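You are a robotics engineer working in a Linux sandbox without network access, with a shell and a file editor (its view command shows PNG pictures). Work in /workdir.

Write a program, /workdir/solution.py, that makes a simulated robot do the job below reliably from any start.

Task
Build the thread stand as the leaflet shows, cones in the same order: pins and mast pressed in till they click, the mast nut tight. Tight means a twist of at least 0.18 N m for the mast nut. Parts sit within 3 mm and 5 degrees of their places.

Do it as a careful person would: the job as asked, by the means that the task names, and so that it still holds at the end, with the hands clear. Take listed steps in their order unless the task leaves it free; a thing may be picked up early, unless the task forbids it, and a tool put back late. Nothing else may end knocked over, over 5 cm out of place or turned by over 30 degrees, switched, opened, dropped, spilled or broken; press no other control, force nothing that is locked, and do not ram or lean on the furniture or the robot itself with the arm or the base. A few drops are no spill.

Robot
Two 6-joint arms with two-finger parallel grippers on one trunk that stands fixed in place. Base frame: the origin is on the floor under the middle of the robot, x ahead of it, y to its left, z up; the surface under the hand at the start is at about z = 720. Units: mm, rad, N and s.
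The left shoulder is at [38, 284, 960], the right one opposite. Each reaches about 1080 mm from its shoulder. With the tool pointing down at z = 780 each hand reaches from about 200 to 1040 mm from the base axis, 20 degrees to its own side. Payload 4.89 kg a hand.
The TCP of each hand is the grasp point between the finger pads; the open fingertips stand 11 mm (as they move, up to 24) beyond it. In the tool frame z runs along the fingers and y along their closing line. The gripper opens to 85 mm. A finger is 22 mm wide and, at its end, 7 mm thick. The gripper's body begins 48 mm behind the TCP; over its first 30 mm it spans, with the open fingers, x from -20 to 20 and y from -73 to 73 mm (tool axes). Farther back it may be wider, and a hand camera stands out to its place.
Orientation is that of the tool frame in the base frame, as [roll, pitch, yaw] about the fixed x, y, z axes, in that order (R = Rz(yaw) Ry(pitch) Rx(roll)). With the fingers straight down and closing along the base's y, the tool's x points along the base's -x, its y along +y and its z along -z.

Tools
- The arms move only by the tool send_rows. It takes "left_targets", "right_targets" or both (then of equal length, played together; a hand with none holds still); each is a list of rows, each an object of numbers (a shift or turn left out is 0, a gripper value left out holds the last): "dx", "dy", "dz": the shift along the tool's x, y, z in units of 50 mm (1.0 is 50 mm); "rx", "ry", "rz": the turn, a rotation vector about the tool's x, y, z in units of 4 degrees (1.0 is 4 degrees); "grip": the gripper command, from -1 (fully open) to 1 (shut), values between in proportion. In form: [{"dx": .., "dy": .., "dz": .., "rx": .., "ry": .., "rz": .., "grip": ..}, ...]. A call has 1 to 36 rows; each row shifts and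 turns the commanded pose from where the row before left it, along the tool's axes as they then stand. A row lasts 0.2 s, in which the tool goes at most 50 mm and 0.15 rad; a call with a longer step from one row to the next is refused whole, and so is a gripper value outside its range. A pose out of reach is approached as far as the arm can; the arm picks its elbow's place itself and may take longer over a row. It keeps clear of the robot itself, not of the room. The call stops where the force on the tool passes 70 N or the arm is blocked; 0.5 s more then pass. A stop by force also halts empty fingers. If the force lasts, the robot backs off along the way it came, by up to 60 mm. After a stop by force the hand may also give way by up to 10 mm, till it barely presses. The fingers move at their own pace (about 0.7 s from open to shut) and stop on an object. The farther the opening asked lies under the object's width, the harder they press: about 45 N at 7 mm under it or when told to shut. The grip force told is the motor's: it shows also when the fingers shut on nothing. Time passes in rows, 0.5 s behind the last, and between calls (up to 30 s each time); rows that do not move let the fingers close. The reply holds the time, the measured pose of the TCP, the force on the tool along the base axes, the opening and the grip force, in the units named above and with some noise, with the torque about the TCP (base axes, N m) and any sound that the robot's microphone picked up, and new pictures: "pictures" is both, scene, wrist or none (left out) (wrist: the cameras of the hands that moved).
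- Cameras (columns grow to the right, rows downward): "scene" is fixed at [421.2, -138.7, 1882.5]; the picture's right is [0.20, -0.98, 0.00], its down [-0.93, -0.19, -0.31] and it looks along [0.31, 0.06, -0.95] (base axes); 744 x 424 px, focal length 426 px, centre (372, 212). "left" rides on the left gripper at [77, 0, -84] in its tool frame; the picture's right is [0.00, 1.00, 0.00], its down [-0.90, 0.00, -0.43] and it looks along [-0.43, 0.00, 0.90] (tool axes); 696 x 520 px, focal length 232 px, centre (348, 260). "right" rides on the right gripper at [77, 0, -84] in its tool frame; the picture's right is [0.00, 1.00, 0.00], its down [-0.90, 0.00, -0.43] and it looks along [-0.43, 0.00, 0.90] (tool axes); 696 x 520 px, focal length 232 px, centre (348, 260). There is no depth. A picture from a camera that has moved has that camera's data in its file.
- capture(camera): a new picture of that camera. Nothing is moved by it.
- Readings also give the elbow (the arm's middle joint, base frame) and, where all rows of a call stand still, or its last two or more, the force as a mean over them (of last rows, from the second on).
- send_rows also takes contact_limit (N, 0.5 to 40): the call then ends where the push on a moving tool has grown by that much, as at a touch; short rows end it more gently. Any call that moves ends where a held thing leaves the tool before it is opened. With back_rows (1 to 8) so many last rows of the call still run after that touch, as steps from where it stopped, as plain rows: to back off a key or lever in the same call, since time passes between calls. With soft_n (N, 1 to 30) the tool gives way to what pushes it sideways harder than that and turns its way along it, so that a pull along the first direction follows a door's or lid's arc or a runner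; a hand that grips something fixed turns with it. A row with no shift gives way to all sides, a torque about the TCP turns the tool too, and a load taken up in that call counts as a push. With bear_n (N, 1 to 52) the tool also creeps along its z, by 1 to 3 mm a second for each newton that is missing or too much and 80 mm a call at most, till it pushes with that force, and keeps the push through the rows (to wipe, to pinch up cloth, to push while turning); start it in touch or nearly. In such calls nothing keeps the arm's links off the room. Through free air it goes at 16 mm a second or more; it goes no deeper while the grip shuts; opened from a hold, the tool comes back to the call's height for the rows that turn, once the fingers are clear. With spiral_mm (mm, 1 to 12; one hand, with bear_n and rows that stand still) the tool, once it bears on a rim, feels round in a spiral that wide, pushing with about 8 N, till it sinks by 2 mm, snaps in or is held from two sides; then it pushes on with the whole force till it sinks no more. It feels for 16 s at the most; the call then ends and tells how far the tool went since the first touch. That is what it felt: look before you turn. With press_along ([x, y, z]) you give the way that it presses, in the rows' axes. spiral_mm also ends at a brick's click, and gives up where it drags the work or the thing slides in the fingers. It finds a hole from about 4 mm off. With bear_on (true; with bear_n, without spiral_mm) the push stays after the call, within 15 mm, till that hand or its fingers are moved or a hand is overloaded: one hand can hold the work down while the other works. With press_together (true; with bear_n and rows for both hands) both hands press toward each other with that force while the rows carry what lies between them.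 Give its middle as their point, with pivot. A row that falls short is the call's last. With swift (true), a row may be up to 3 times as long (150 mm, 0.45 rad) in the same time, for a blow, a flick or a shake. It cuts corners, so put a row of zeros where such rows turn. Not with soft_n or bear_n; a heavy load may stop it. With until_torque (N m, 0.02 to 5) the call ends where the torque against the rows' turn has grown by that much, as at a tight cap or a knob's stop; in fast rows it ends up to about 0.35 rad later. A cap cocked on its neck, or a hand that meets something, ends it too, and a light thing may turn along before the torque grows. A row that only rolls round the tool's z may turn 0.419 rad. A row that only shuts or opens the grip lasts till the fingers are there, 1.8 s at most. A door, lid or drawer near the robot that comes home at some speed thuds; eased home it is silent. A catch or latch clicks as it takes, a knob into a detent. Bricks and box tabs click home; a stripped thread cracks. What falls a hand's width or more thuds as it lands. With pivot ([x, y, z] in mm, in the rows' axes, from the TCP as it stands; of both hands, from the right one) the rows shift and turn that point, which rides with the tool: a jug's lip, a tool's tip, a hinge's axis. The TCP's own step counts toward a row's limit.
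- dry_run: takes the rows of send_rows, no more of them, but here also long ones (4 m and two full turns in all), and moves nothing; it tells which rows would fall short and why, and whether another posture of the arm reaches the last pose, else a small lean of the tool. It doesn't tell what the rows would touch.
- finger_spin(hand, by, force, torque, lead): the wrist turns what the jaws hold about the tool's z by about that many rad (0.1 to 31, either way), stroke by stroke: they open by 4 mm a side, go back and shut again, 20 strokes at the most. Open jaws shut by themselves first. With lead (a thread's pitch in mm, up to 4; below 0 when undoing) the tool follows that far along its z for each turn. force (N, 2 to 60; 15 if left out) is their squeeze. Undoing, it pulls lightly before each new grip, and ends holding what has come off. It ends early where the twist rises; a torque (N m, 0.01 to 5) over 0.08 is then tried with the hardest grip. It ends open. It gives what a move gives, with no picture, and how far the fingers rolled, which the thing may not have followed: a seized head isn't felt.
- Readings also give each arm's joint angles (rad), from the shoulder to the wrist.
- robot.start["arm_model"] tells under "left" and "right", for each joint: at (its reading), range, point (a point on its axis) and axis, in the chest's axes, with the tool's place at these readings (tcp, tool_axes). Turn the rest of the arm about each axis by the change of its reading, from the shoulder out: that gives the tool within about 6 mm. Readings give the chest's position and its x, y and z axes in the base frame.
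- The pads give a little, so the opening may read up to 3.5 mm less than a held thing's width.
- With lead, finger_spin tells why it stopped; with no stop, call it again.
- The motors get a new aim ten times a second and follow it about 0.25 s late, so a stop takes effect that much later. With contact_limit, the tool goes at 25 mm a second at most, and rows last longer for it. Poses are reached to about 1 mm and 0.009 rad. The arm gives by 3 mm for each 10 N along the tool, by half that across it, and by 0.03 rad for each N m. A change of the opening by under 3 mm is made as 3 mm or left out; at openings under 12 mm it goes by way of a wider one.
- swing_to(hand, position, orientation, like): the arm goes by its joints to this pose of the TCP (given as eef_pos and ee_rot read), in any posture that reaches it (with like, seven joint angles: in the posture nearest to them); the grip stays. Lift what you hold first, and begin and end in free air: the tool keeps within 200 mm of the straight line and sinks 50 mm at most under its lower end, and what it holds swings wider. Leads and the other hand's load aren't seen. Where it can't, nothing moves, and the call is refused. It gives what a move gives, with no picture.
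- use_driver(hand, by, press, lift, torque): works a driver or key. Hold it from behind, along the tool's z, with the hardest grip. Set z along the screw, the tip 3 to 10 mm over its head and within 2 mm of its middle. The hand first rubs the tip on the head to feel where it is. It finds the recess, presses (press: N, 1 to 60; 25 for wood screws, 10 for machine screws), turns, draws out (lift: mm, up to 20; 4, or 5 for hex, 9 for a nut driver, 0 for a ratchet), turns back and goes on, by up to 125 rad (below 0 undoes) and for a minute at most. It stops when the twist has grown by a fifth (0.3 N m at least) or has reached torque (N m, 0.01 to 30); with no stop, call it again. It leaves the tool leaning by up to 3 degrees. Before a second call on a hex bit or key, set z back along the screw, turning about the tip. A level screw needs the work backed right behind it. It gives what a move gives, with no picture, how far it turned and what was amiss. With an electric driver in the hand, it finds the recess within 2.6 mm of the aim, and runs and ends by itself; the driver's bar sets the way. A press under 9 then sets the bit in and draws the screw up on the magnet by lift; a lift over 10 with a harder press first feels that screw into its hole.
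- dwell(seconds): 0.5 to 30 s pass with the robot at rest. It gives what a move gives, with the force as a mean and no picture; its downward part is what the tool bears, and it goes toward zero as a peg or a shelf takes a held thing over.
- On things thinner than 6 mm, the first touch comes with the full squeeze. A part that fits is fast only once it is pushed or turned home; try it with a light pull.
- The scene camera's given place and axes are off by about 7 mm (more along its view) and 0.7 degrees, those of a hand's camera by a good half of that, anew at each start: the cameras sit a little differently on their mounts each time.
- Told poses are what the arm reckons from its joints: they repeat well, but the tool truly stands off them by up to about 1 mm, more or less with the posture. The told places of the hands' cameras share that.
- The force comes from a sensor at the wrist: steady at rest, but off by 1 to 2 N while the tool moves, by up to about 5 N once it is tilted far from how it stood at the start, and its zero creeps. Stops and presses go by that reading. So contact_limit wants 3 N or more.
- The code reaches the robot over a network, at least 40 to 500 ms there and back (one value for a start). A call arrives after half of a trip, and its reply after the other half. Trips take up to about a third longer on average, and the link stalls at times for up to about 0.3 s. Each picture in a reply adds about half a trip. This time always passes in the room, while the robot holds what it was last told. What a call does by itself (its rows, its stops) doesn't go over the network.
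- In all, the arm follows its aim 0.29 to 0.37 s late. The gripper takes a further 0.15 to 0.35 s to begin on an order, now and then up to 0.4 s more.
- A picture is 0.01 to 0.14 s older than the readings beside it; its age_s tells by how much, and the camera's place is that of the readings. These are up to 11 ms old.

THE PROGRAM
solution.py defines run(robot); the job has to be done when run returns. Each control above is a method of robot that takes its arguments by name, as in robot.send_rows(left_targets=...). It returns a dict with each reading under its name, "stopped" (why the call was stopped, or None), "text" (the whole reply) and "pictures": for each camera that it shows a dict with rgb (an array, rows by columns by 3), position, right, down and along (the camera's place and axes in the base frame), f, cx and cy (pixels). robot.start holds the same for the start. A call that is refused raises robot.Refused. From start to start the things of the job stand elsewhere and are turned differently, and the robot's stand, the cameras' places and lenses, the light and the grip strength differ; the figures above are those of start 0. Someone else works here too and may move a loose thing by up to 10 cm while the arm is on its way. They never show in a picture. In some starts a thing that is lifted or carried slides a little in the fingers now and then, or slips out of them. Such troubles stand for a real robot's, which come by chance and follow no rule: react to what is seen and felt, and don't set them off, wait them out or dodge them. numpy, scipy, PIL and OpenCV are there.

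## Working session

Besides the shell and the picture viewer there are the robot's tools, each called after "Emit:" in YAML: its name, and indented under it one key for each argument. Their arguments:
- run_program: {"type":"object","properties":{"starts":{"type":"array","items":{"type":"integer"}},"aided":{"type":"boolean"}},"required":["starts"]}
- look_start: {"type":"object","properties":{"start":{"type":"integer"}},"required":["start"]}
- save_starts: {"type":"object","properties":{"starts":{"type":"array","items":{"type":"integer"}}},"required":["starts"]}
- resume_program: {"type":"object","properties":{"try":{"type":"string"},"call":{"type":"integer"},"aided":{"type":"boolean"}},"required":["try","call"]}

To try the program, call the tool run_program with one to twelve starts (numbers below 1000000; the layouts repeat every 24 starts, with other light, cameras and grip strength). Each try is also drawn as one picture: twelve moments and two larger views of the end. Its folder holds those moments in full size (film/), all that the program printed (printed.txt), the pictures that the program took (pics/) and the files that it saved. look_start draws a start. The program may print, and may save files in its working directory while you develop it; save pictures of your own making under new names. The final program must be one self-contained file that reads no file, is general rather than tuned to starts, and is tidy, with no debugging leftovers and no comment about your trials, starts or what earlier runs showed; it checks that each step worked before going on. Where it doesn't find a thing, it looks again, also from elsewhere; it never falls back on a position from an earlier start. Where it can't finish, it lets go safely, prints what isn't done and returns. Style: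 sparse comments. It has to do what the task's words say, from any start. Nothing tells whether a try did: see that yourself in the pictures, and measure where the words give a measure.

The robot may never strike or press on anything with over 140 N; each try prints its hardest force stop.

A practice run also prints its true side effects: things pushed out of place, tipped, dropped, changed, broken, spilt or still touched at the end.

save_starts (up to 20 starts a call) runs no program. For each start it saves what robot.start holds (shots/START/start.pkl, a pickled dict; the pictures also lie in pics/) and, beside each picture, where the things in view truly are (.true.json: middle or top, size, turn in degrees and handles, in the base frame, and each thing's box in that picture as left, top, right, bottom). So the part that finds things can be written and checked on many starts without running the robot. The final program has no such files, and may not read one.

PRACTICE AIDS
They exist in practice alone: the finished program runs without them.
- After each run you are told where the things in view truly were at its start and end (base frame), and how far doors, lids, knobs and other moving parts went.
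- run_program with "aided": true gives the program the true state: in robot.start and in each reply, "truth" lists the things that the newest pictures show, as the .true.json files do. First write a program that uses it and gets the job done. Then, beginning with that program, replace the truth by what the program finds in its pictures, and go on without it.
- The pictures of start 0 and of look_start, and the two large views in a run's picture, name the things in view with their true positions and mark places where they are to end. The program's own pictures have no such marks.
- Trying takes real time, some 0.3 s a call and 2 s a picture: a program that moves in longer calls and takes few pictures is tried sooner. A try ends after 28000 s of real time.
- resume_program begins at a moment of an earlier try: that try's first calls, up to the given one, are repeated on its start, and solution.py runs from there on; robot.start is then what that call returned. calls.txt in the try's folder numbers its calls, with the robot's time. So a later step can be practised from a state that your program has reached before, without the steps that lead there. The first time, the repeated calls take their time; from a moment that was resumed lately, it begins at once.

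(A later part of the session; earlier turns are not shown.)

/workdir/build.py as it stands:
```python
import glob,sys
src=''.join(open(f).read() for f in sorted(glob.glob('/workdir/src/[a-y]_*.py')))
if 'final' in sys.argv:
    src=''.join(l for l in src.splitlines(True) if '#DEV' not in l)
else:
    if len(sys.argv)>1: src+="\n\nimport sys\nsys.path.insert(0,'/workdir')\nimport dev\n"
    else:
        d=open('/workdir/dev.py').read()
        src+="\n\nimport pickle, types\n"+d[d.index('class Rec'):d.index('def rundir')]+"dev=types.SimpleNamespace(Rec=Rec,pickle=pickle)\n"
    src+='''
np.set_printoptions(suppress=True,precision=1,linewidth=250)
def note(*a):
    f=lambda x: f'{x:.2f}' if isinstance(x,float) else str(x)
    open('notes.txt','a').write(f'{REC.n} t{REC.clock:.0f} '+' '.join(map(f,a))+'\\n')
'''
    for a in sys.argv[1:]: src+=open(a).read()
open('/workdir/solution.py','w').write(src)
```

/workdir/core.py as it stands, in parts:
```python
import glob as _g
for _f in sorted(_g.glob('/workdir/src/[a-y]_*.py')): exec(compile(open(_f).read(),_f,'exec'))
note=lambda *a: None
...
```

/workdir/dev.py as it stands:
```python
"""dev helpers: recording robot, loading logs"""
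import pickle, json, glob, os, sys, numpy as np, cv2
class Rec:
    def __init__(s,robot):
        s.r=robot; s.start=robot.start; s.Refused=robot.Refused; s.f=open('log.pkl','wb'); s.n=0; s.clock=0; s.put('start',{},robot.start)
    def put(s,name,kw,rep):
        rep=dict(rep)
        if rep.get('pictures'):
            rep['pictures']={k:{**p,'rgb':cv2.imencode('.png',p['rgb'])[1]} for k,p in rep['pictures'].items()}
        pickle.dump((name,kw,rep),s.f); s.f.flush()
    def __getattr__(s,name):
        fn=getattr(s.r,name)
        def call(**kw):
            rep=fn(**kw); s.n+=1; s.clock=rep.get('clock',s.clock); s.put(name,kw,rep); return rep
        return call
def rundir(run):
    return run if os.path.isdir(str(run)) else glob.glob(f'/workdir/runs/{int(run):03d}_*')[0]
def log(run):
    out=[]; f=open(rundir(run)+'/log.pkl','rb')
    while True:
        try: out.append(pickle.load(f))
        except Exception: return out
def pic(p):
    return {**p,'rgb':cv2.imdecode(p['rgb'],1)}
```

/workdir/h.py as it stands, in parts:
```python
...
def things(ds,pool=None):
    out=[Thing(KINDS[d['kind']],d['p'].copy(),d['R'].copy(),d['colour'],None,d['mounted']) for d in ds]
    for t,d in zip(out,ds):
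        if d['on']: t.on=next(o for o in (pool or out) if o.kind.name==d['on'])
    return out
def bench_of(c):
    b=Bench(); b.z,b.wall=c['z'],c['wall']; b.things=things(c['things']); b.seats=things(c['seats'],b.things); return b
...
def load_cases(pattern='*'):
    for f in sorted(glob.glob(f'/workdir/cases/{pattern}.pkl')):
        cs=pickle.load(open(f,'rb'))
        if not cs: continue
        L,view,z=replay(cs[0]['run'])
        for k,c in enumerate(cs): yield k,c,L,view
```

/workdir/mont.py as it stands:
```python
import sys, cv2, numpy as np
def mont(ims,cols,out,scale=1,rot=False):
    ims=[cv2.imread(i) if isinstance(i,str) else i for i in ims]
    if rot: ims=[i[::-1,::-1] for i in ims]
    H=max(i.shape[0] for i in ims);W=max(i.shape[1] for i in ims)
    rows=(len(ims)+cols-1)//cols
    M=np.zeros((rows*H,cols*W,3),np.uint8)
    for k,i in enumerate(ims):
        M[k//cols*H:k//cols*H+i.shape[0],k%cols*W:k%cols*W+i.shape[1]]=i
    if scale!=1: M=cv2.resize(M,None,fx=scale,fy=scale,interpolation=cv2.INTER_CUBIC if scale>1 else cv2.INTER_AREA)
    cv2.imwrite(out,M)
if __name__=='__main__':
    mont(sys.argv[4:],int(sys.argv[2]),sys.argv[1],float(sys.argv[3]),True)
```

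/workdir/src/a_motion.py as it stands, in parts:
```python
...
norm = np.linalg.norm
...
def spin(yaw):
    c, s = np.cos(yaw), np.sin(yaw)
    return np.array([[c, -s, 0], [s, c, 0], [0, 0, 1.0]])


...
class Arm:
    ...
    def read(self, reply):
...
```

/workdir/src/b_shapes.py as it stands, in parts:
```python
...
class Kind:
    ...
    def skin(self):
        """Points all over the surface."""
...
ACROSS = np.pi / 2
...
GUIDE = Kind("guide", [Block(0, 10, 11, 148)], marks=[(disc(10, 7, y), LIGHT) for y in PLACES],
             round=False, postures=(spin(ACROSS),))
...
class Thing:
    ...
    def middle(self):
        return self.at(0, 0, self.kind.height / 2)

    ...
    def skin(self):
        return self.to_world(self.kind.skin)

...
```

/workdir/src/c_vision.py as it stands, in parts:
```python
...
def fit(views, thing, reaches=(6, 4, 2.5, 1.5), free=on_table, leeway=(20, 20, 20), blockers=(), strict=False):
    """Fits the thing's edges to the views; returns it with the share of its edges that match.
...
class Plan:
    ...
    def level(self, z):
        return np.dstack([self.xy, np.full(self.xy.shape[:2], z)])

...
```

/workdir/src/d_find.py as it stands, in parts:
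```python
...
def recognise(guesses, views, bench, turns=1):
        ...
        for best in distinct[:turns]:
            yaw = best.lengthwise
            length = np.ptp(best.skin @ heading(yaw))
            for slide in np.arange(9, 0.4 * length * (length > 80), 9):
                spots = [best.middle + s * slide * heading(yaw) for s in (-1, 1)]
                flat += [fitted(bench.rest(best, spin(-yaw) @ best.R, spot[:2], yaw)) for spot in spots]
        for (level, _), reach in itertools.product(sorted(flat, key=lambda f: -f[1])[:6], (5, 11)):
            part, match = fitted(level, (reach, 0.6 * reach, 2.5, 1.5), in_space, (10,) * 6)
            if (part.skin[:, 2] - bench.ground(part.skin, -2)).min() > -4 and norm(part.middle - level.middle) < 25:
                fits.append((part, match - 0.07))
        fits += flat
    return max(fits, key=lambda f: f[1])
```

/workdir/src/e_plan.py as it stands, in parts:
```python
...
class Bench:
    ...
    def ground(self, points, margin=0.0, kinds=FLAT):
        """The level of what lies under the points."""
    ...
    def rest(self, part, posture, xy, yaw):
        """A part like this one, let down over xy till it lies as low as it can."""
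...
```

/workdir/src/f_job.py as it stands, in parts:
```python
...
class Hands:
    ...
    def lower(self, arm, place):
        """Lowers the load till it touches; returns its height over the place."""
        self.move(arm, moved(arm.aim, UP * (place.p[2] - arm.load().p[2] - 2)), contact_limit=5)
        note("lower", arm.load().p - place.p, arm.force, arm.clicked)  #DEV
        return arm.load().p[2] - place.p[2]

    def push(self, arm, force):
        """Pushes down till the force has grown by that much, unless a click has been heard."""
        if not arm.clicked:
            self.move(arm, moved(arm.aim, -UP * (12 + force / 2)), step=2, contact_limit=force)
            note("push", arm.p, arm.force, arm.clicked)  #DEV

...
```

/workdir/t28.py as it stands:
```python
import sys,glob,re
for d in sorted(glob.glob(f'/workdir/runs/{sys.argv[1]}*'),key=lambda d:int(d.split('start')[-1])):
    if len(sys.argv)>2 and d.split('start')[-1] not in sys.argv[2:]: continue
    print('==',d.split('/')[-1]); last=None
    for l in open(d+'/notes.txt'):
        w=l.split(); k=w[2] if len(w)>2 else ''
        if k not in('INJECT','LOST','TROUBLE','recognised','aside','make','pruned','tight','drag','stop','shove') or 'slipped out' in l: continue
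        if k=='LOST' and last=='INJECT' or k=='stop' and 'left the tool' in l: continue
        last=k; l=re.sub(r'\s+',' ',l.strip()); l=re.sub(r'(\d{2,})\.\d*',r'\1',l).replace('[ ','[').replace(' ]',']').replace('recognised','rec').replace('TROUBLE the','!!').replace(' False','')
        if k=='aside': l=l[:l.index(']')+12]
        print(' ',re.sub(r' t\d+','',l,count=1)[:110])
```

View /workdir/v/b.png

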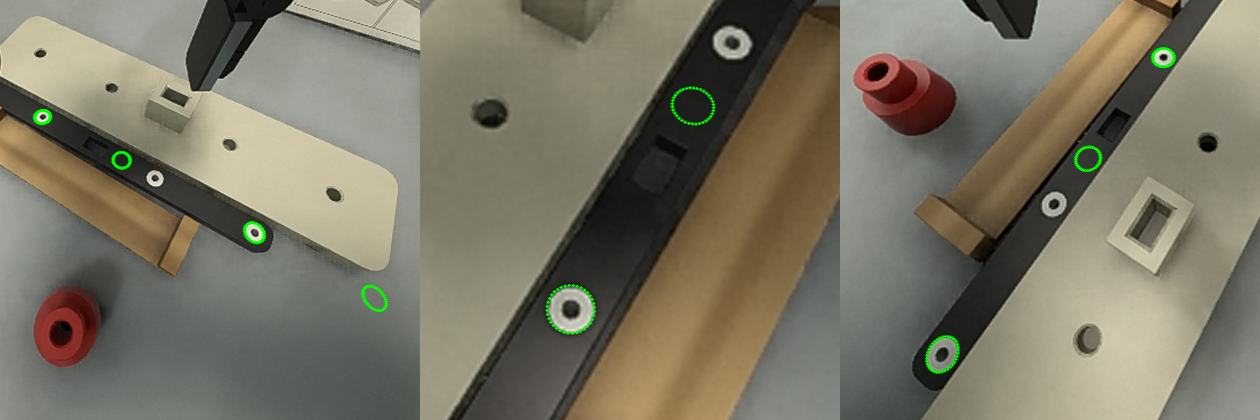

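```bash
cd /workdir && export OMP_NUM_THREADS=1; sed -i "s#for _f in sorted(_g.glob('/workdir/src/\[a-y\]_\*.py'))#import os as _o\nfor _f in sorted(_g.glob('/workdir/'+_o.environ.get('SRC','src')+'/[a-y]_*.py'))#" core.py; head -3 core.py; SRC=old7 python t56.py 019_start95 0 | cut -c1-200 &
cat > t59.py <<'E'
from h import *
cv2.setNumThreads(1)
for k,c,L,view in load_cases('019_start95'):
    if k: break
    b=bench_of(c); print([(things([{**t,'on':None}])[0].middle.round(),ids) for t,ids in c['inspections']])
    vs=[view(i) for i in c['inspections'][0][1]]
    g=Thing(GUIDE,np.array([778.,1,725]),spin(0.02))
    for x in (772,776,778,780):
        r=b.rest(g,spin(ACROSS),np.array([x,1.]),ACROSS+.02); f,m=fit(vs,r,(10,6,3,1.5),strict=True); print(x,r.middle,r.axis,f.middle,m)
        for reach in (5,11):
            p,m=fit(vs,f,(reach,.6*reach,2.5,1.5),in_space,(10,)*6,strict=True); print('   ',p.middle,p.axis,m,(p.skin[:,2]-b.ground(p.skin,-2)).min())
E
python t59.py; wait
```

```text
import glob as _g
import os as _o
for _f in sorted(_g.glob('/workdir/'+_o.environ.get('SRC','src')+'/[a-y]_*.py')): exec(compile(open(_f).read(),_f,'exec'))
[(array([778.,   1., 726.]), [182, 185, 188]), (array([779.,  61., 744.]), [193, 196, 199]), (array([781., -88., 743.]), [204, 207, 210])]
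772 [772.     1.   737.24] [ 0.   -0.08  1.  ] [774.39   1.88 737.24] 0.4098105993819749
    [775.44   1.73 733.92] [ 0.03 -0.06  1.  ] 0.4464751507063233 -14.410583236503044
    [777.81   1.67 725.84] [-0.01 -0.    1.  ] 0.9949908527590393 -18.024930393692102
776 [776.     1.   739.15] [ 0.   -0.05  1.  ] [777.48   4.11 739.15] 0.24346239198457553
    [779.28   3.09 733.13] [-0.32 -0.03  0.95] 0.3197214673802281 -11.42873851849356
    [777.81   1.67 725.84] [-0.01 -0.    1.  ] 0.994992123509301 -18.02163991936675
778 [778.     1.   743.64] [0. 0. 1.] [781.18  -0.68 743.64] 0.18082621723381828
    [783.16   0.44 740.77] [-0.26  0.02  0.96] 0.2543610433866915 -7.969387720388795
    [778.74   1.45 740.08] [0.79 0.09 0.6 ] 0.3207553758304592 -20.250718163719284
780 [780.     1.   743.64] [0. 0. 1.] [781.85  -0.43 743.64] 0.19395590133897736
    [783.36   0.36 741.45] [-0.3   0.02  0.95] 0.2574983993149025 -7.2886404963566065
    [778.59   1.4  740.18] [0.82 0.09 0.57] 0.3275525692530492 -20.0503033242328
019_start95 0 leads [([778.0, 1.0, 729.0], 2.08), ([777.0, 79.0, 738.0], 1.01), ([773.0, -188.0, 738.0], 0.95)]
   rec [777.   2. 729.] [-0.0, -0.02, 1.0] 0.61
   ADOPT [777.   2. 729.] [[-1.0, -0.02, -0.0], [0.02, -1.0, -0.02], [0.0, -0.02, 1.0]]
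    35 s
```

```bash
cd /workdir && python - <<'E'
def sub(f,a,b,n=1):
    s=open(f).read(); assert s.count(a)>=1,(f,a); open(f,'w').write(s.replace(a,b) if n==0 else s.replace(a,b,n))
sub('src/d_find.py','''            if (part.skin[:, 2] - bench.ground(part.skin, -2)).min() > -4 and norm(part.middle - level.middle) < 25:
                fits.append((part, match - 0.07))
''','''            sunk = (bench.ground(part.skin, -2) - part.skin[:, 2]).max() > 4
            if part.skin[:, 2].min() > bench.z - 4 and norm(part.middle - level.middle) < 25:
                fits.append((part, match - 0.07 - 0.2 * sunk))
''')
E
export OMP_NUM_THREADS=1; (python t56.py 019_start95 0 | cut -c1-200;  KIND=nut timeout 500 python t32.py '0[12][0-9]_*' ) > e1.log 2>&1 &
KIND=holder timeout 560 python t32.py '0[12][0-9]_*' > e2.log 2>&1; wait; cut -c1-170 e1.log e2.log
```

```text
019_start95 0 leads [([778.0, 1.0, 730.0], 2.51), ([782.0, 190.0, 728.0], 1.32), ([776.0, -79.0, 730.0], 1.01)]
   rec [778.   2. 726.] [-0.02, -0.0, 1.0] 0.73
   ADOPT [778.   2. 726.] [[-1.0, -0.02, -0.02], [0.02, -1.0, -0.0], [-0.02, -0.0, 1.0]]
    50 s
t74 0  nut [0] leads 1.85@0 rec 0.70@0 t180 ADOPT@0.2 22s
123 2  nut [0] leads 2.54@1 0.15@292 rec 0.71@2 t180 ADOPT@2.2 13s
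126 4  nut [0] leads 2.00@1 0.00@296 rec 0.79@1 t180 ADOPT@0.7 14s
126 7  nut [0] leads 2.02@0 0.17@379 rec 0.68@0 t0 ADOPT@0.1 12s
151 0  nut [0] leads 2.73@1 0.61@162 0.35@557 rec 0.81@0 t180 ADOPT@0.0 21s
164 0  nut [0] leads 1.46@1 rec 0.66@0 t90 ADOPT@0.0 17s
164 6  nut [0] leads 1.82@1 0.06@318 rec 0.73@0 t90 ADOPT@0.0 11s
t77 1  holder [97] leads 1.78@2 0.13@123 rec 0.69@1 t97 ADOPT@1.4 14s
t81 0  holder [97] leads 1.68@1 0.13@324 -0.02@246 rec 0.60@1 t97 ADOPT@0.5 13s
100 5  holder [0] leads 2.46@0 0.10@350 0.03@84 -0.18@270 -0.21@161 rec 0.70@1 t0 ADOPT@1.1 21s
100 6  holder [0] leads 2.48@1 -0.13@109 -0.18@288 -0.20@367 rec 0.80@0 t0 ADOPT@0.5 18s
101 0  holder [0] leads 2.53@0 0.17@348 0.09@438 rec 0.88@1 t0 ADOPT@1.2 21s
103 4  holder [0] leads 2.17@1 0.05@197 -0.17@140 -0.21@261 rec 0.87@1 t0 ADOPT@1.4 14s
103 5  holder [97] leads 1.74@2 -0.19@221 -0.20@132 rec 0.67@1 t99 ADOPT@1.4 12s
103 6  holder [97] leads 1.96@0 -0.17@293 rec 0.76@2 t98 ADOPT@1.5 12s
106 3  holder [97] leads 1.97@1 -0.02@258 -0.04@185 -0.21@104 -0.22@95 rec 0.71@2 t98 ADOPT@2.2 13s
106 4  holder [0] leads 2.58@1 -0.20@208 -0.20@228 -0.22@270 rec 0.88@1 t0 ADOPT@1.5 16s
106 5  holder [0] leads 2.21@4 -0.19@177 -0.19@176 -0.22@214 rec 0.84@2 t0 ADOPT@1.6 14s
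106 6  holder [0] leads 2.46@1 -0.20@189 rec 0.87@1 t0 ADOPT@0.9 12s
106 7  holder [0] leads 2.10@1 -0.19@79 rec 0.70@1 t0 ADOPT@1.3 11s
106 8  holder [97] leads 1.87@2 -0.21@126 rec 0.56@2 t98 ADOPT@2.4 11s
112 4  holder [0] leads 2.41@2 0.00@210 -0.11@235 -0.19@227 -0.21@280 rec 0.78@2 t0 ADOPT@2.5 15s
112 5  holder [0] leads 2.14@0 -0.20@214 -0.21@92 -0.21@124 rec 0.74@2 t0 ADOPT@2.4 12s
112 6  holder [0] leads 2.37@1 -0.18@123 -0.21@197 rec 0.82@1 t0 ADOPT@1.2 12s
112 7  holder [0] leads 2.27@2 -0.21@183 rec 0.81@4 t0 ADOPT@3.9 11s
112 8  holder [0] leads 2.32@2 -0.19@127 rec 0.72@3 t0 ADOPT@3.1 13s
120 5  holder [0] leads 2.42@1 rec 0.66@1 t0 ADOPT@0.9 17s
126 1  holder [0] leads 2.56@1 0.02@357 0.01@463 -0.21@541 rec 0.91@1 t0 ADOPT@0.8 12s
```

```bash
cd /workdir && export OMP_NUM_THREADS=1; timeout 500 python t8.py 13 23 | sed 's/(n[^)]*)//g' | cut -c1-400; python build.py && python -c "import solution" && mkdir -p old8 && cp src/* old8/
```

```text
13  pir0/1  pir0/1  pir0/1  pir20/2  par0/5  par0/5  par0/5  par0/5  hol0/0  hol0/1  hor10/1  hol20/1  col-10/1  col20/1  cor30/2  cor50/7  mar45/3  gur0/2  nur0/0 41s gap15
23 DRAG  [guide>[ 631. -130.] 5]  pir20/2  pir-10/2  pir10/2  pir20/2  par0/5  par0/5  par0/5  par10/6  hol0/0  hor0/0  hol0/0  hol40/3  col10/1  col10/1  col20/1  col30/2  mar45/3  gur10/1  nur0/1 41s gap15
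```

Emit:
run_program:
  starts: [168,169,170,171,172,173,174,175,176,177,178,179]

```text
start 168: the program ran to its end; ended at 951 s after 476 calls; force stops 0; side effects: none; picture: runs/030_start168/film.png
truly, at the start (base frame, mm): felt pad middle [677.0, -364.0, 741.0], turned 15.0 degrees; cone holder middle [655.0, 275.0, 740.0], turned -60.0 degrees; brown thread cone middle [821.0, 183.0, 778.0], turned -34.0 degrees; felt pad middle [701.0, -450.0, 741.0], turned 15.0 degrees; cone holder middle [605.0, -104.0, 740.0], turned 53.0 degrees; blue thread cone middle [769.0, 436.0, 778.0], turned -121.0 degrees; felt pad middle [760.0, -341.0, 741.0], turned 15.0 degrees; cone holder middle [1036.0, -1.0, 740.0], turned -32.0 degrees; yellow thread cone middle [1042.0, 328.0, 778.0], turned -151.0 degrees; felt pad middle [783.0, -428.0, 741.0], turned 15.0 degrees; cone holder middle [904.0, -104.0, 740.0], turned 177.0 degrees; white thread cone middle [1012.0, 174.0, 778.0], turned 77.0 degrees; thread guide middle [681.0, -98.0, 743.0], turned -94.0 degrees; spool pin middle [926.0, -250.0, 771.0], turned 2.0 degrees; spool pin middle [927.0, -295.0, 771.0], turned 2.0 degrees; spool pin middle [928.0, -340.0, 771.0], turned 2.0 degrees
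truly, at the end (base frame, mm): felt pad middle [797.0, 55.0, 741.0], turned 42.0 degrees; brown thread cone middle [798.0, 55.0, 803.0], turned -43.0 degrees; felt pad middle [797.0, -215.0, 741.0], turned 33.0 degrees; blue thread cone middle [798.0, -25.0, 803.0], turned -154.0 degrees; felt pad middle [797.0, -25.0, 741.0], turned 72.0 degrees; yellow thread cone middle [796.0, -135.0, 803.0], turned 177.0 degrees; felt pad middle [798.0, -135.0, 741.0], turned 72.0 degrees; white thread cone middle [797.0, -213.0, 803.0], turned 51.0 degrees; thread guide middle [797.0, -80.0, 958.0], turned -90.0 degrees; mast middle [797.0, -80.0, 857.0], turned -90.0 degrees; mast nut middle [797.0, -80.0, 971.0], turned 165.0 degrees

start 169: the program ran to its end; ended at 1041 s after 461 calls; force stops 0; side effects: none; picture: runs/030_start169/film.png
truly, at the start (base frame, mm): felt pad middle [640.0, -314.0, 741.0], turned 3.0 degrees; cone holder middle [856.0, -80.0, 740.0], turned 82.0 degrees; brown thread cone middle [993.0, 23.0, 778.0], turned -106.0 degrees; felt pad middle [645.0, -404.0, 741.0], turned 3.0 degrees; cone holder middle [613.0, 263.0, 740.0], turned 14.0 degrees; blue thread cone middle [710.0, 228.0, 778.0], turned 104.0 degrees; felt pad middle [726.0, -310.0, 741.0], turned 3.0 degrees; cone holder middle [799.0, 166.0, 740.0], turned -150.0 degrees; yellow thread cone middle [861.0, 297.0, 778.0], turned 160.0 degrees; felt pad middle [730.0, -400.0, 741.0], turned 3.0 degrees; cone holder middle [884.0, 68.0, 740.0], turned 70.0 degrees; white thread cone middle [1027.0, 200.0, 778.0], turned -14.0 degrees; thread guide middle [641.0, -64.0, 743.0], turned -82.0 degrees; spool pin middle [895.0, -278.0, 771.0],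 turned -6.0 degrees; spool pin middle [891.0, -322.0, 771.0], turned -6.0 degrees; spool pin middle [886.0, -367.0, 771.0], turned -6.0 degrees
truly, at the end (base frame, mm): felt pad middle [747.0, 56.0, 741.0], turned 28.0 degrees; brown thread cone middle [746.0, 55.0, 803.0], turned -99.0 degrees; felt pad middle [747.0, -25.0, 741.0], turned 57.0 degrees; blue thread cone middle [746.0, -26.0, 803.0], turned 87.0 degrees; felt pad middle [748.0, -134.0, 741.0], turned 76.0 degrees; yellow thread cone middle [747.0, -134.0, 803.0], turned 130.0 degrees; felt pad middle [747.0, -214.0, 741.0], turned 19.0 degrees; white thread cone middle [746.0, -214.0, 803.0], turned -44.0 degrees; thread guide middle [747.0, -80.0, 958.0], turned -89.0 degrees; mast middle [747.0, -80.0, 857.0], turned -89.0 degrees; mast nut middle [747.0, -80.0, 971.0], turned -13.0 degrees

start 170: the program ran to its end; ended at 1143 s after 544 calls; force stops 0; side effects: none; picture: runs/030_start170/film.png
truly, at the start (base frame, mm): felt pad middle [706.0, -212.0, 741.0], turned 4.0 degrees; cone holder middle [627.0, 364.0, 740.0], turned -31.0 degrees; brown thread cone middle [1033.0, 125.0, 778.0], turned 158.0 degrees; felt pad middle [712.0, -301.0, 741.0], turned 4.0 degrees; cone holder middle [843.0, 317.0, 740.0], turned 119.0 degrees; blue thread cone middle [789.0, 478.0, 778.0], turned 82.0 degrees; felt pad middle [792.0, -206.0, 741.0], turned 4.0 degrees; cone holder middle [776.0, 348.0, 740.0], turned -7.0 degrees; yellow thread cone middle [1063.0, 410.0, 778.0], turned -124.0 degrees; felt pad middle [798.0, -295.0, 741.0], turned 4.0 degrees; cone holder middle [528.0, 389.0, 740.0], turned -154.0 degrees; white thread cone middle [992.0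, 250.0, 778.0], turned 49.0 degrees; thread guide middle [703.0, 156.0, 743.0], turned -93.0 degrees; spool pin middle [935.0, -214.0, 771.0], turned -4.0 degrees; spool pin middle [931.0, -259.0, 771.0], turned -4.0 degrees; spool pin middle [928.0, -304.0, 771.0], turned -4.0 degrees
truly, at the end (base frame, mm): felt pad middle [797.0, 16.0, 741.0], turned 41.0 degrees; brown thread cone middle [797.0, 205.0, 803.0], turned 159.0 degrees; felt pad middle [796.0, -65.0, 741.0], turned 20.0 degrees; blue thread cone middle [798.0, 125.0, 803.0], turned 56.0 degrees; felt pad middle [797.0, 204.0, 741.0], turned 29.0 degrees; yellow thread cone middle [798.0, 14.0, 803.0], turned -140.0 degrees; felt pad middle [797.0, 125.0, 741.0], turned 63.0 degrees; white thread cone middle [796.0, -66.0, 803.0], turned 26.0 degrees; thread guide middle [797.0, 70.0, 958.0], turned -89.0 degrees; mast middle [797.0, 70.0, 857.0], turned -90.0 degrees; mast nut middle [797.0, 70.0, 971.0], turned -13.0 degrees

start 171: the program ran to its end; ended at 1093 s after 535 calls; force stops 0; side effects: none; picture: runs/030_start171/film.png
truly, at the start (base frame, mm): felt pad middle [702.0, -354.0, 741.0], turned -14.0 degrees; cone holder middle [665.0, 258.0, 740.0], turned 109.0 degrees; brown thread cone middle [994.0, 20.0, 778.0], turned 61.0 degrees; felt pad middle [680.0, -441.0, 741.0], turned -14.0 degrees; cone holder middle [600.0, -52.0, 740.0], turned 123.0 degrees; blue thread cone middle [753.0, 454.0, 778.0], turned 43.0 degrees; felt pad middle [786.0, -375.0, 741.0], turned -14.0 degrees; cone holder middle [838.0, 156.0, 740.0], turned 165.0 degrees; yellow thread cone middle [910.0, 376.0, 778.0], turned 128.0 degrees; felt pad middle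 [763.0, -462.0, 741.0], turned -14.0 degrees; cone holder middle [780.0, 281.0, 740.0], turned -152.0 degrees; white thread cone middle [986.0, 268.0, 778.0], turned 168.0 degrees; thread guide middle [699.0, -54.0, 743.0], turned -90.0 degrees; spool pin middle [938.0, -285.0, 771.0], turned -3.0 degrees; spool pin middle [935.0, -330.0, 771.0], turned -3.0 degrees; spool pin middle [933.0, -375.0, 771.0], turned -3.0 degrees
truly, at the end (base frame, mm): felt pad middle [797.0, -216.0, 741.0], turned -8.0 degrees; brown thread cone middle [796.0, 55.0, 803.0], turned 58.0 degrees; felt pad middle [797.0, 55.0, 741.0], turned 20.0 degrees; blue thread cone middle [797.0, -25.0, 803.0], turned 9.0 degrees; felt pad middle [798.0, -134.0, 741.0], turned -87.0 degrees; yellow thread cone middle [797.0, -135.0, 803.0], turned 94.0 degrees; felt pad middle [798.0, -25.0, 741.0], turned 53.0 degrees; white thread cone middle [796.0, -214.0, 803.0], turned 136.0 degrees; thread guide middle [797.0, -80.0, 958.0], turned -90.0 degrees; mast middle [797.0, -80.0, 857.0], turned -90.0 degrees; mast nut middle [797.0, -80.0, 971.0], turned -117.0 degrees

start 172: the program ran to its end; ended at 1169 s after 520 calls; force stops 0; side effects: none; picture: runs/030_start172/film.png
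truly, at the start (base frame, mm): felt pad middle [738.0, -220.0, 741.0], turned -4.0 degrees; cone holder middle [789.0, 347.0, 740.0], turned -59.0 degrees; brown thread cone middle [743.0, 459.0, 778.0], turned -106.0 degrees; felt pad middle [733.0, -309.0, 741.0], turned -4.0 degrees; cone holder middle [871.0, 251.0, 740.0], turned -103.0 degrees; blue thread cone middle [957.0, 204.0, 778.0], turned 114.0 degrees; felt pad middle [824.0, -225.0, 741.0], turned -4.0 degrees; cone holder middle [945.0, 123.0, 740.0], turned 173.0 degrees; yellow thread cone middle [978.0, 449.0, 778.0], turned -18.0 degrees; felt pad middle [818.0, -315.0, 741.0], turned -4.0 degrees; cone holder middle [1064.0, 284.0, 740.0], turned -149.0 degrees; white thread cone middle [849.0, 511.0, 778.0], turned 92.0 degrees; thread guide middle [661.0, -13.0, 743.0], turned -82.0 degrees; spool pin middle [941.0, -247.0, 771.0], turned -8.0 degrees; spool pin middle [935.0, -292.0, 771.0], turned -8.0 degrees; spool pin middle [929.0, -336.0, 771.0], turned -8.0 degrees
truly, at the end (base frame, mm): felt pad middle [797.0, -35.0, 741.0], turned 43.0 degrees; brown thread cone middle [798.0, 154.0, 803.0], turned -129.0 degrees; felt pad middle [797.0, -115.0, 741.0], turned 9.0 degrees; blue thread cone middle [797.0, 74.0, 803.0], turned 115.0 degrees; felt pad middle [797.0, 154.0, 741.0], turned 31.0 degrees; yellow thread cone middle [797.0, -35.0, 803.0], turned -39.0 degrees; felt pad middle [797.0, 74.0, 741.0], turned 47.0 degrees; white thread cone middle [797.0, -116.0, 803.0], turned 37.0 degrees; thread guide middle [797.0, 20.0, 958.0], turned -90.0 degrees; mast middle [797.0, 20.0, 857.0], turned -90.0 degrees; mast nut middle [797.0, 20.0, 971.0], turned -28.0 degrees

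start 173: the program ran to its end; ended at 1100 s after 454 calls; force stops 0; side effects: none; picture: runs/030_start173/film.png
truly, at the start (base frame, mm): felt pad middle [704.0, -211.0, 741.0], turned -9.0 degrees; cone holder middle [960.0, 284.0, 740.0], turned -46.0 degrees; brown thread cone middle [985.0, 165.0, 778.0], turned 154.0 degrees; felt pad middle [690.0, -300.0, 741.0], turned -9.0 degrees; cone holder middle [889.0, 282.0, 740.0], turned 173.0 degrees; blue thread cone middle [894.0, 173.0, 778.0], turned -170.0 degrees; felt pad middle [789.0, -224.0, 741.0], turned -9.0 degrees; cone holder middle [929.0, 64.0, 740.0], turned -136.0 degrees; yellow thread cone middle [804.0, 442.0, 778.0], turned -49.0 degrees; felt pad middle [775.0, -313.0, 741.0], turned -9.0 degrees; cone holder middle [556.0, 223.0, 740.0], turned -120.0 degrees; white thread cone middle [688.0, 278.0, 778.0], turned -173.0 degrees; thread guide middle [677.0, -6.0, 743.0], turned -78.0 degrees; spool pin middle [918.0, -259.0, 771.0], turned 2.0 degrees; spool pin middle [919.0, -304.0, 771.0], turned 2.0 degrees; spool pin middle [921.0, -349.0, 771.0], turned 2.0 degrees
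truly, at the end (base frame, mm): felt pad middle [798.0, -35.0, 741.0], turned 37.0 degrees; brown thread cone middle [797.0, 155.0, 803.0], turned 161.0 degrees; felt pad middle [798.0, -114.0, 741.0], turned 2.0 degrees; blue thread cone middle [797.0, 74.0, 803.0], turned -178.0 degrees; felt pad middle [797.0, 155.0, 741.0], turned 25.0 degrees; yellow thread cone middle [798.0, -35.0, 803.0], turned -82.0 degrees; felt pad middle [797.0, 76.0, 741.0], turned 40.0 degrees; white thread cone middle [797.0, -115.0, 803.0], turned 151.0 degrees; thread guide middle [797.0, 20.0, 958.0], turned -91.0 degrees; mast middle [797.0, 20.0, 857.0], turned -91.0 degrees; mast nut middle [797.0, 20.0, 971.0], turned 53.0 degrees

start 174: the program ran to its end; ended at 1319 s after 661 calls; force stops 0; side effects: none; picture: runs/030_start174/film.png
truly, at the start (base frame, mm): felt pad middle [676.0, -348.0, 741.0], turned 23.0 degrees; cone holder middle [511.0, 306.0, 740.0], turned -24.0 degrees; brown thread cone middle [785.0, 311.0, 778.0], turned 68.0 degrees; felt pad middle [711.0, -431.0, 741.0], turned 23.0 degrees; cone holder middle [703.0, 412.0, 740.0], turned -28.0 degrees; blue thread cone middle [644.0, 226.0, 778.0], turned -58.0 degrees; felt pad middle [756.0, -315.0, 741.0], turned 23.0 degrees; cone holder middle [734.0, 209.0, 740.0], turned -100.0 degrees; yellow thread cone middle [1000.0, 485.0, 778.0], turned 167.0 degrees; felt pad middle [791.0, -398.0, 741.0], turned 23.0 degrees; cone holder middle [871.0, 169.0, 740.0], turned -88.0 degrees; white thread cone middle [939.0, 60.0, 778.0], turned 163.0 degrees; thread guide middle [615.0, -61.0, 743.0], turned -107.0 degrees; spool pin middle [898.0, -269.0, 771.0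], turned -3.0 degrees; spool pin middle [896.0, -314.0, 771.0], turned -3.0 degrees; spool pin middle [893.0, -359.0, 771.0], turned -3.0 degrees
truly, at the end (base frame, mm): felt pad middle [747.0, -85.0, 741.0], turned 2.0 degrees; brown thread cone middle [747.0, 105.0, 803.0], turned 52.0 degrees; felt pad middle [747.0, -165.0, 741.0], turned 45.0 degrees; blue thread cone middle [747.0, 25.0, 803.0], turned -70.0 degrees; felt pad middle [747.0, 25.0, 741.0], turned 93.0 degrees; yellow thread cone middle [746.0, -85.0, 803.0], turned 127.0 degrees; felt pad middle [747.0, 105.0, 741.0], turned 140.0 degrees; white thread cone middle [746.0, -164.0, 803.0], turned 145.0 degrees; thread guide middle [747.0, -30.0, 958.0], turned -90.0 degrees; mast middle [747.0, -30.0, 857.0], turned -91.0 degrees; mast nut middle [747.0, -30.0, 971.0], turned 135.0 degrees

start 175: the program ran to its end; ended at 1341 s after 600 calls; force stops 0; side effects: none; picture: runs/030_start175/film.png
truly, at the start (base frame, mm): felt pad middle [614.0, -177.0, 741.0], turned -9.0 degrees; cone holder middle [603.0, 281.0, 740.0], turned -7.0 degrees; brown thread cone middle [1004.0, 247.0, 778.0], turned -166.0 degrees; felt pad middle [601.0, -266.0, 741.0], turned -9.0 degrees; cone holder middle [682.0, 477.0, 740.0], turned -138.0 degrees; blue thread cone middle [655.0, 357.0, 778.0], turned -100.0 degrees; felt pad middle [699.0, -190.0, 741.0], turned -9.0 degrees; cone holder middle [947.0, 63.0, 740.0], turned -107.0 degrees; yellow thread cone middle [806.0, 568.0, 778.0], turned 147.0 degrees; felt pad middle [686.0, -279.0, 741.0], turned -9.0 degrees; cone holder middle [892.0, 175.0, 740.0], turned -110.0 degrees; white thread cone middle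 [782.0, 350.0, 778.0], turned -35.0 degrees; thread guide middle [614.0, 69.0, 743.0], turned -93.0 degrees; spool pin middle [895.0, -129.0, 771.0], turned -6.0 degrees; spool pin middle [890.0, -174.0, 771.0], turned -6.0 degrees; spool pin middle [885.0, -218.0, 771.0], turned -6.0 degrees
truly, at the end (base frame, mm): felt pad middle [747.0, 205.0, 741.0], turned 20.0 degrees; brown thread cone middle [747.0, 206.0, 803.0], turned -161.0 degrees; felt pad middle [747.0, 15.0, 741.0], turned 29.0 degrees; blue thread cone middle [747.0, 125.0, 803.0], turned -117.0 degrees; felt pad middle [747.0, 125.0, 741.0], turned 35.0 degrees; yellow thread cone middle [747.0, 14.0, 803.0], turned 105.0 degrees; felt pad middle [747.0, -66.0, 741.0], turned 5.0 degrees; white thread cone middle [747.0, -65.0, 803.0], turned -64.0 degrees; thread guide middle [747.0, 70.0, 958.0], turned -90.0 degrees; mast middle [747.0, 70.0, 857.0], turned -90.0 degrees; mast nut middle [747.0, 70.0, 971.0], turned 58.0 degrees

start 176: the program ran to its end; ended at 1015 s after 458 calls; force stops 0; side effects: none; picture: runs/030_start176/film.png
truly, at the start (base frame, mm): felt pad middle [707.0, -333.0, 741.0], turned -1.0 degrees; cone holder middle [1020.0, 115.0, 740.0], turned 177.0 degrees; brown thread cone middle [888.0, -34.0, 778.0], turned 145.0 degrees; felt pad middle [706.0, -423.0, 741.0], turned -1.0 degrees; cone holder middle [846.0, 71.0, 740.0], turned -180.0 degrees; blue thread cone middle [766.0, 163.0, 778.0], turned 10.0 degrees; felt pad middle [793.0, -334.0, 741.0], turned -1.0 degrees; cone holder middle [912.0, 166.0, 740.0], turned -44.0 degrees; yellow thread cone middle [835.0, 422.0, 778.0], turned -92.0 degrees; felt pad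 middle [792.0, -424.0, 741.0], turned -1.0 degrees; cone holder middle [729.0, 318.0, 740.0], turned 159.0 degrees; white thread cone middle [838.0, 259.0, 778.0], turned 26.0 degrees; thread guide middle [632.0, -93.0, 743.0], turned -74.0 degrees; spool pin middle [880.0, -266.0, 771.0], turned -1.0 degrees; spool pin middle [879.0, -311.0, 771.0], turned -1.0 degrees; spool pin middle [879.0, -356.0, 771.0], turned -1.0 degrees
truly, at the end (base frame, mm): felt pad middle [747.0, 56.0, 741.0], turned 27.0 degrees; brown thread cone middle [747.0, 55.0, 803.0], turned 155.0 degrees; felt pad middle [748.0, -215.0, 741.0], turned 18.0 degrees; blue thread cone middle [747.0, -25.0, 803.0], turned -5.0 degrees; felt pad middle [747.0, -135.0, 741.0], turned 53.0 degrees; yellow thread cone middle [747.0, -134.0, 803.0], turned -131.0 degrees; felt pad middle [747.0, -25.0, 741.0], turned 67.0 degrees; white thread cone middle [747.0, -215.0, 803.0], turned -5.0 degrees; thread guide middle [747.0, -80.0, 958.0], turned -90.0 degrees; mast middle [747.0, -80.0, 857.0], turned -90.0 degrees; mast nut middle [747.0, -80.0, 971.0], turned 130.0 degrees

start 177: the program ran to its end; ended at 1132 s after 471 calls; force stops 0; side effects: none; picture: runs/030_start177/film.png
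truly, at the start (base frame, mm): felt pad middle [600.0, -201.0, 741.0], turned -13.0 degrees; cone holder middle [528.0, 339.0, 740.0], turned 90.0 degrees; brown thread cone middle [971.0, 130.0, 778.0], turned -28.0 degrees; felt pad middle [579.0, -289.0, 741.0], turned -13.0 degrees; cone holder middle [850.0, 478.0, 740.0], turned -135.0 degrees; blue thread cone middle [855.0, 178.0, 778.0], turned 86.0 degrees; felt pad middle [684.0, -221.0, 741.0], turned -13.0 degrees; cone holder middle [1046.0, 477.0, 740.0], turned -2.0 degrees; yellow thread cone middle [1069.0, 164.0, 778.0], turned -153.0 degrees; felt pad middle [663.0, -309.0, 741.0], turned -13.0 degrees; cone holder middle [920.0, 330.0, 740.0], turned -176.0 degrees; white thread cone middle [774.0, 359.0, 778.0], turned -36.0 degrees; thread guide middle [605.0, 40.0, 743.0], turned -87.0 degrees; spool pin middle [870.0, -196.0, 771.0], turned 3.0 degrees; spool pin middle [872.0, -241.0, 771.0], turned 3.0 degrees; spool pin middle [874.0, -286.0, 771.0], turned 3.0 degrees
truly, at the end (base frame, mm): felt pad middle [747.0, 205.0, 741.0], turned 18.0 degrees; brown thread cone middle [747.0, 204.0, 803.0], turned -28.0 degrees; felt pad middle [748.0, 15.0, 741.0], turned 30.0 degrees; blue thread cone middle [746.0, 125.0, 803.0], turned 80.0 degrees; felt pad middle [747.0, -65.0, 741.0], turned -2.0 degrees; yellow thread cone middle [746.0, 15.0, 803.0], turned -157.0 degrees; felt pad middle [747.0, 126.0, 741.0], turned 36.0 degrees; white thread cone middle [746.0, -65.0, 803.0], turned -66.0 degrees; thread guide middle [747.0, 70.0, 958.0], turned -90.0 degrees; mast middle [747.0, 70.0, 857.0], turned -91.0 degrees; mast nut middle [747.0, 70.0, 971.0], turned -89.0 degrees

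start 178: the program ran to its end; ended at 954 s after 465 calls; force stops 0; side effects: none; picture: runs/030_start178/film.png
truly, at the start (base frame, mm): felt pad middle [660.0, -360.0, 741.0], turned 9.0 degrees; cone holder middle [858.0, 30.0, 740.0], turned 23.0 degrees; brown thread cone middle [917.0, 218.0, 778.0], turned -127.0 degrees; felt pad middle [674.0, -449.0, 741.0], turned 9.0 degrees; cone holder middle [722.0, 193.0, 740.0], turned 124.0 degrees; blue thread cone middle [879.0, -127.0, 778.0], turned -92.0 degrees; felt pad middle [745.0, -347.0, 741.0], turned 9.0 degrees; cone holder middle [950.0, 42.0, 740.0], turned -73.0 degrees; yellow thread cone middle [843.0, 411.0, 778.0], turned -58.0 degrees; felt pad middle [759.0, -436.0, 741.0], turned 9.0 degrees; cone holder middle [617.0, 252.0, 740.0], turned -142.0 degrees; white thread cone middle [731.0, 312.0, 778.0], turned -167.0 degrees; thread guide middle [617.0, -49.0, 743.0], turned -73.0 degrees; spool pin middle [898.0, -254.0, 771.0], turned -3.0 degrees; spool pin middle [895.0, -298.0, 771.0], turned -3.0 degrees; spool pin middle [893.0, -343.0, 771.0], turned -3.0 degrees
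truly, at the end (base frame, mm): felt pad middle [747.0, -25.0, 741.0], turned 57.0 degrees; brown thread cone middle [747.0, 54.0, 803.0], turned -145.0 degrees; felt pad middle [748.0, -215.0, 741.0], turned 27.0 degrees; blue thread cone middle [747.0, -25.0, 803.0], turned -82.0 degrees; felt pad middle [747.0, 55.0, 741.0], turned 38.0 degrees; yellow thread cone middle [747.0, -135.0, 803.0], turned -97.0 degrees; felt pad middle [747.0, -135.0, 741.0], turned 67.0 degrees; white thread cone middle [746.0, -216.0, 803.0], turned 162.0 degrees; thread guide middle [747.0, -80.0, 958.0], turned -90.0 degrees; mast middle [747.0, -80.0, 857.0], turned -90.0 degrees; mast nut middle [747.0, -80.0, 971.0], turned -17.0 degrees

start 179: the program ran to its end; ended at 1104 s after 466 calls; force stops 0; side effects: none; picture: runs/030_start179/film.png
truly, at the start (base frame, mm): felt pad middle [692.0, -339.0, 741.0], turned 29.0 degrees; cone holder middle [659.0, 107.0, 740.0], turned -177.0 degrees; brown thread cone middle [1074.0, 331.0, 778.0], turned 43.0 degrees; felt pad middle [735.0, -418.0, 741.0], turned 29.0 degrees; cone holder middle [584.0, 149.0, 740.0], turned 87.0 degrees; blue thread cone middle [828.0, 304.0, 778.0], turned 126.0 degrees; felt pad middle [767.0, -298.0, 741.0], turned 29.0 degrees; cone holder middle [771.0, 389.0, 740.0], turned 86.0 degrees; yellow thread cone middle [1019.0, 478.0, 778.0], turned 148.0 degrees; felt pad middle [810.0, -377.0, 741.0], turned 29.0 degrees; cone holder middle [683.0, 217.0, 740.0], turned 124.0 degrees; white thread cone middle [953.0, 155.0, 778.0], turned 114.0 degrees; thread guide middle [664.0, -87.0, 743.0], turned -72.0 degrees; spool pin middle [922.0, -228.0,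 771.0], turned 6.0 degrees; spool pin middle [926.0, -272.0, 771.0], turned 6.0 degrees; spool pin middle [931.0, -317.0, 771.0], turned 6.0 degrees
truly, at the end (base frame, mm): felt pad middle [797.0, -165.0, 741.0], turned 41.0 degrees; brown thread cone middle [797.0, 106.0, 803.0], turned 25.0 degrees; felt pad middle [796.0, 26.0, 741.0], turned 86.0 degrees; blue thread cone middle [796.0, 26.0, 803.0], turned 107.0 degrees; felt pad middle [796.0, -85.0, 741.0], turned 80.0 degrees; yellow thread cone middle [796.0, -84.0, 803.0], turned 123.0 degrees; felt pad middle [797.0, 105.0, 741.0], turned 62.0 degrees; white thread cone middle [796.0, -164.0, 803.0], turned 92.0 degrees; thread guide middle [797.0, -30.0, 958.0], turned -91.0 degrees; mast middle [797.0, -30.0, 857.0], turned -90.0 degrees; mast nut middle [797.0, -30.0, 971.0], turned 131.0 degrees
```

```bash
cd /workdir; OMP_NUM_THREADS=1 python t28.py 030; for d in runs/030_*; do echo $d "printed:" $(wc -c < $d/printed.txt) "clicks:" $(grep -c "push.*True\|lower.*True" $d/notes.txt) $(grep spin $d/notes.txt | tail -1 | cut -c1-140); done
```

```text
== 030_start168
== 030_start169
== 030_start170
  68 aside nut [567 40 719] 0.01 right
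  254 !! fingers did not close on the holder
  304 rec holder [825 368 739] [0.0, 0.0, 1.0] 0.74 2.31
== 030_start171
  220 LOST pad [719 -196 786] 47 0.10 None
  271 rec pad [721 -256 723] [0.0, 0.0, 1.0] 0.61 2.25
== 030_start172
  445 !! fingers did not close on the nut
  495 rec nut [795 -455 728] [0.0, 0.0, 1.0] 0.85 2.60
== 030_start173
== 030_start174
  174 LOST pad [673 -41 779] 47 0.10 None
  226 rec pad [663 -73 723] [0.0, 0.0, 1.0] 0.81 2.38
  262 LOST pad [755 -315 758] 47 0.20 None
  314 rec pad [755 -316 740] [-0.02, 0.0, 1.0] 0.57 2.35
  581 LOST nut [639 -182 763] 13 0.10 None
  633 rec nut [666 -215 727] [0.0, 0.0, 1.0] 0.83 2.37
== 030_start175
  238 !! fingers did not close on the holder
  288 rec holder [705 531 739] [-0.0, -0.0, 1.0] 0.86 2.55
  467 LOST mast [874 -312 785] 5.30 0.00 None
  520 rec mast [885 -313 844] [0.07, -0.01, 1.0] 0.76 1.81 True
== 030_start176
== 030_start177
  68 aside nut [476 -90 720] 0.01 left 
== 030_start178
== 030_start179
runs/030_start168 printed: 0 clicks: 5 472 t943 spin [797.5 -79.6 993.2] 1.05 37.86 the twist at the wrist rose to the torque asked for None
runs/030_start169 printed: 0 clicks: 5 457 t1033 spin [747.1 -79.3 991.3] 1.09 37.86 the twist at the wrist rose to the torque asked for None
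runs/030_start170 printed: 0 clicks: 5 540 t1136 spin [796.5 70. 991.5] 0.58 37.80 the twist at the wrist rose to the torque asked for None
runs/030_start171 printed: 0 clicks: 5 531 t1086 spin [797.3 -79.4 990.5] 0.85 37.82 the twist at the wrist rose to the torque asked for None
runs/030_start172 printed: 0 clicks: 5 516 t1161 spin [797.1 19.7 991.2] 0.31 37.40 the twist at the wrist rose to the torque asked for None
runs/030_start173 printed: 0 clicks: 5 450 t1092 spin [796.2 20.4 991.6] 1.19 37.84 the twist at the wrist rose to the torque asked for None
runs/030_start174 printed: 0 clicks: 5 657 t1312 spin [747.2 -29.3 991.7] -1.03 37.72 the twist at the wrist rose to the torque asked for None
runs/030_start175 printed: 0 clicks: 5 596 t1333 spin [746.5 70.7 991.8] 1.24 37.91 the twist at the wrist rose to the torque asked for None
runs/030_start176 printed: 0 clicks: 5 454 t1007 spin [746.4 -80.3 993. ] 0.96 37.82 the twist at the wrist rose to the torque asked for None
runs/030_start177 printed: 0 clicks: 5 467 t1123 spin [747. 69.6 991.8] 0.29 37.84 the twist at the wrist rose to the torque asked for None
runs/030_start178 printed: 0 clicks: 5 461 t947 spin [747.4 -79.7 990.7] 1.03 37.86 the twist at the wrist rose to the torque asked for None
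runs/030_start179 printed: 0 clicks: 5 462 t1095 spin [797.7 -29. 991.4] 1.00 37.80 the twist at the wrist rose to the torque asked for None
```

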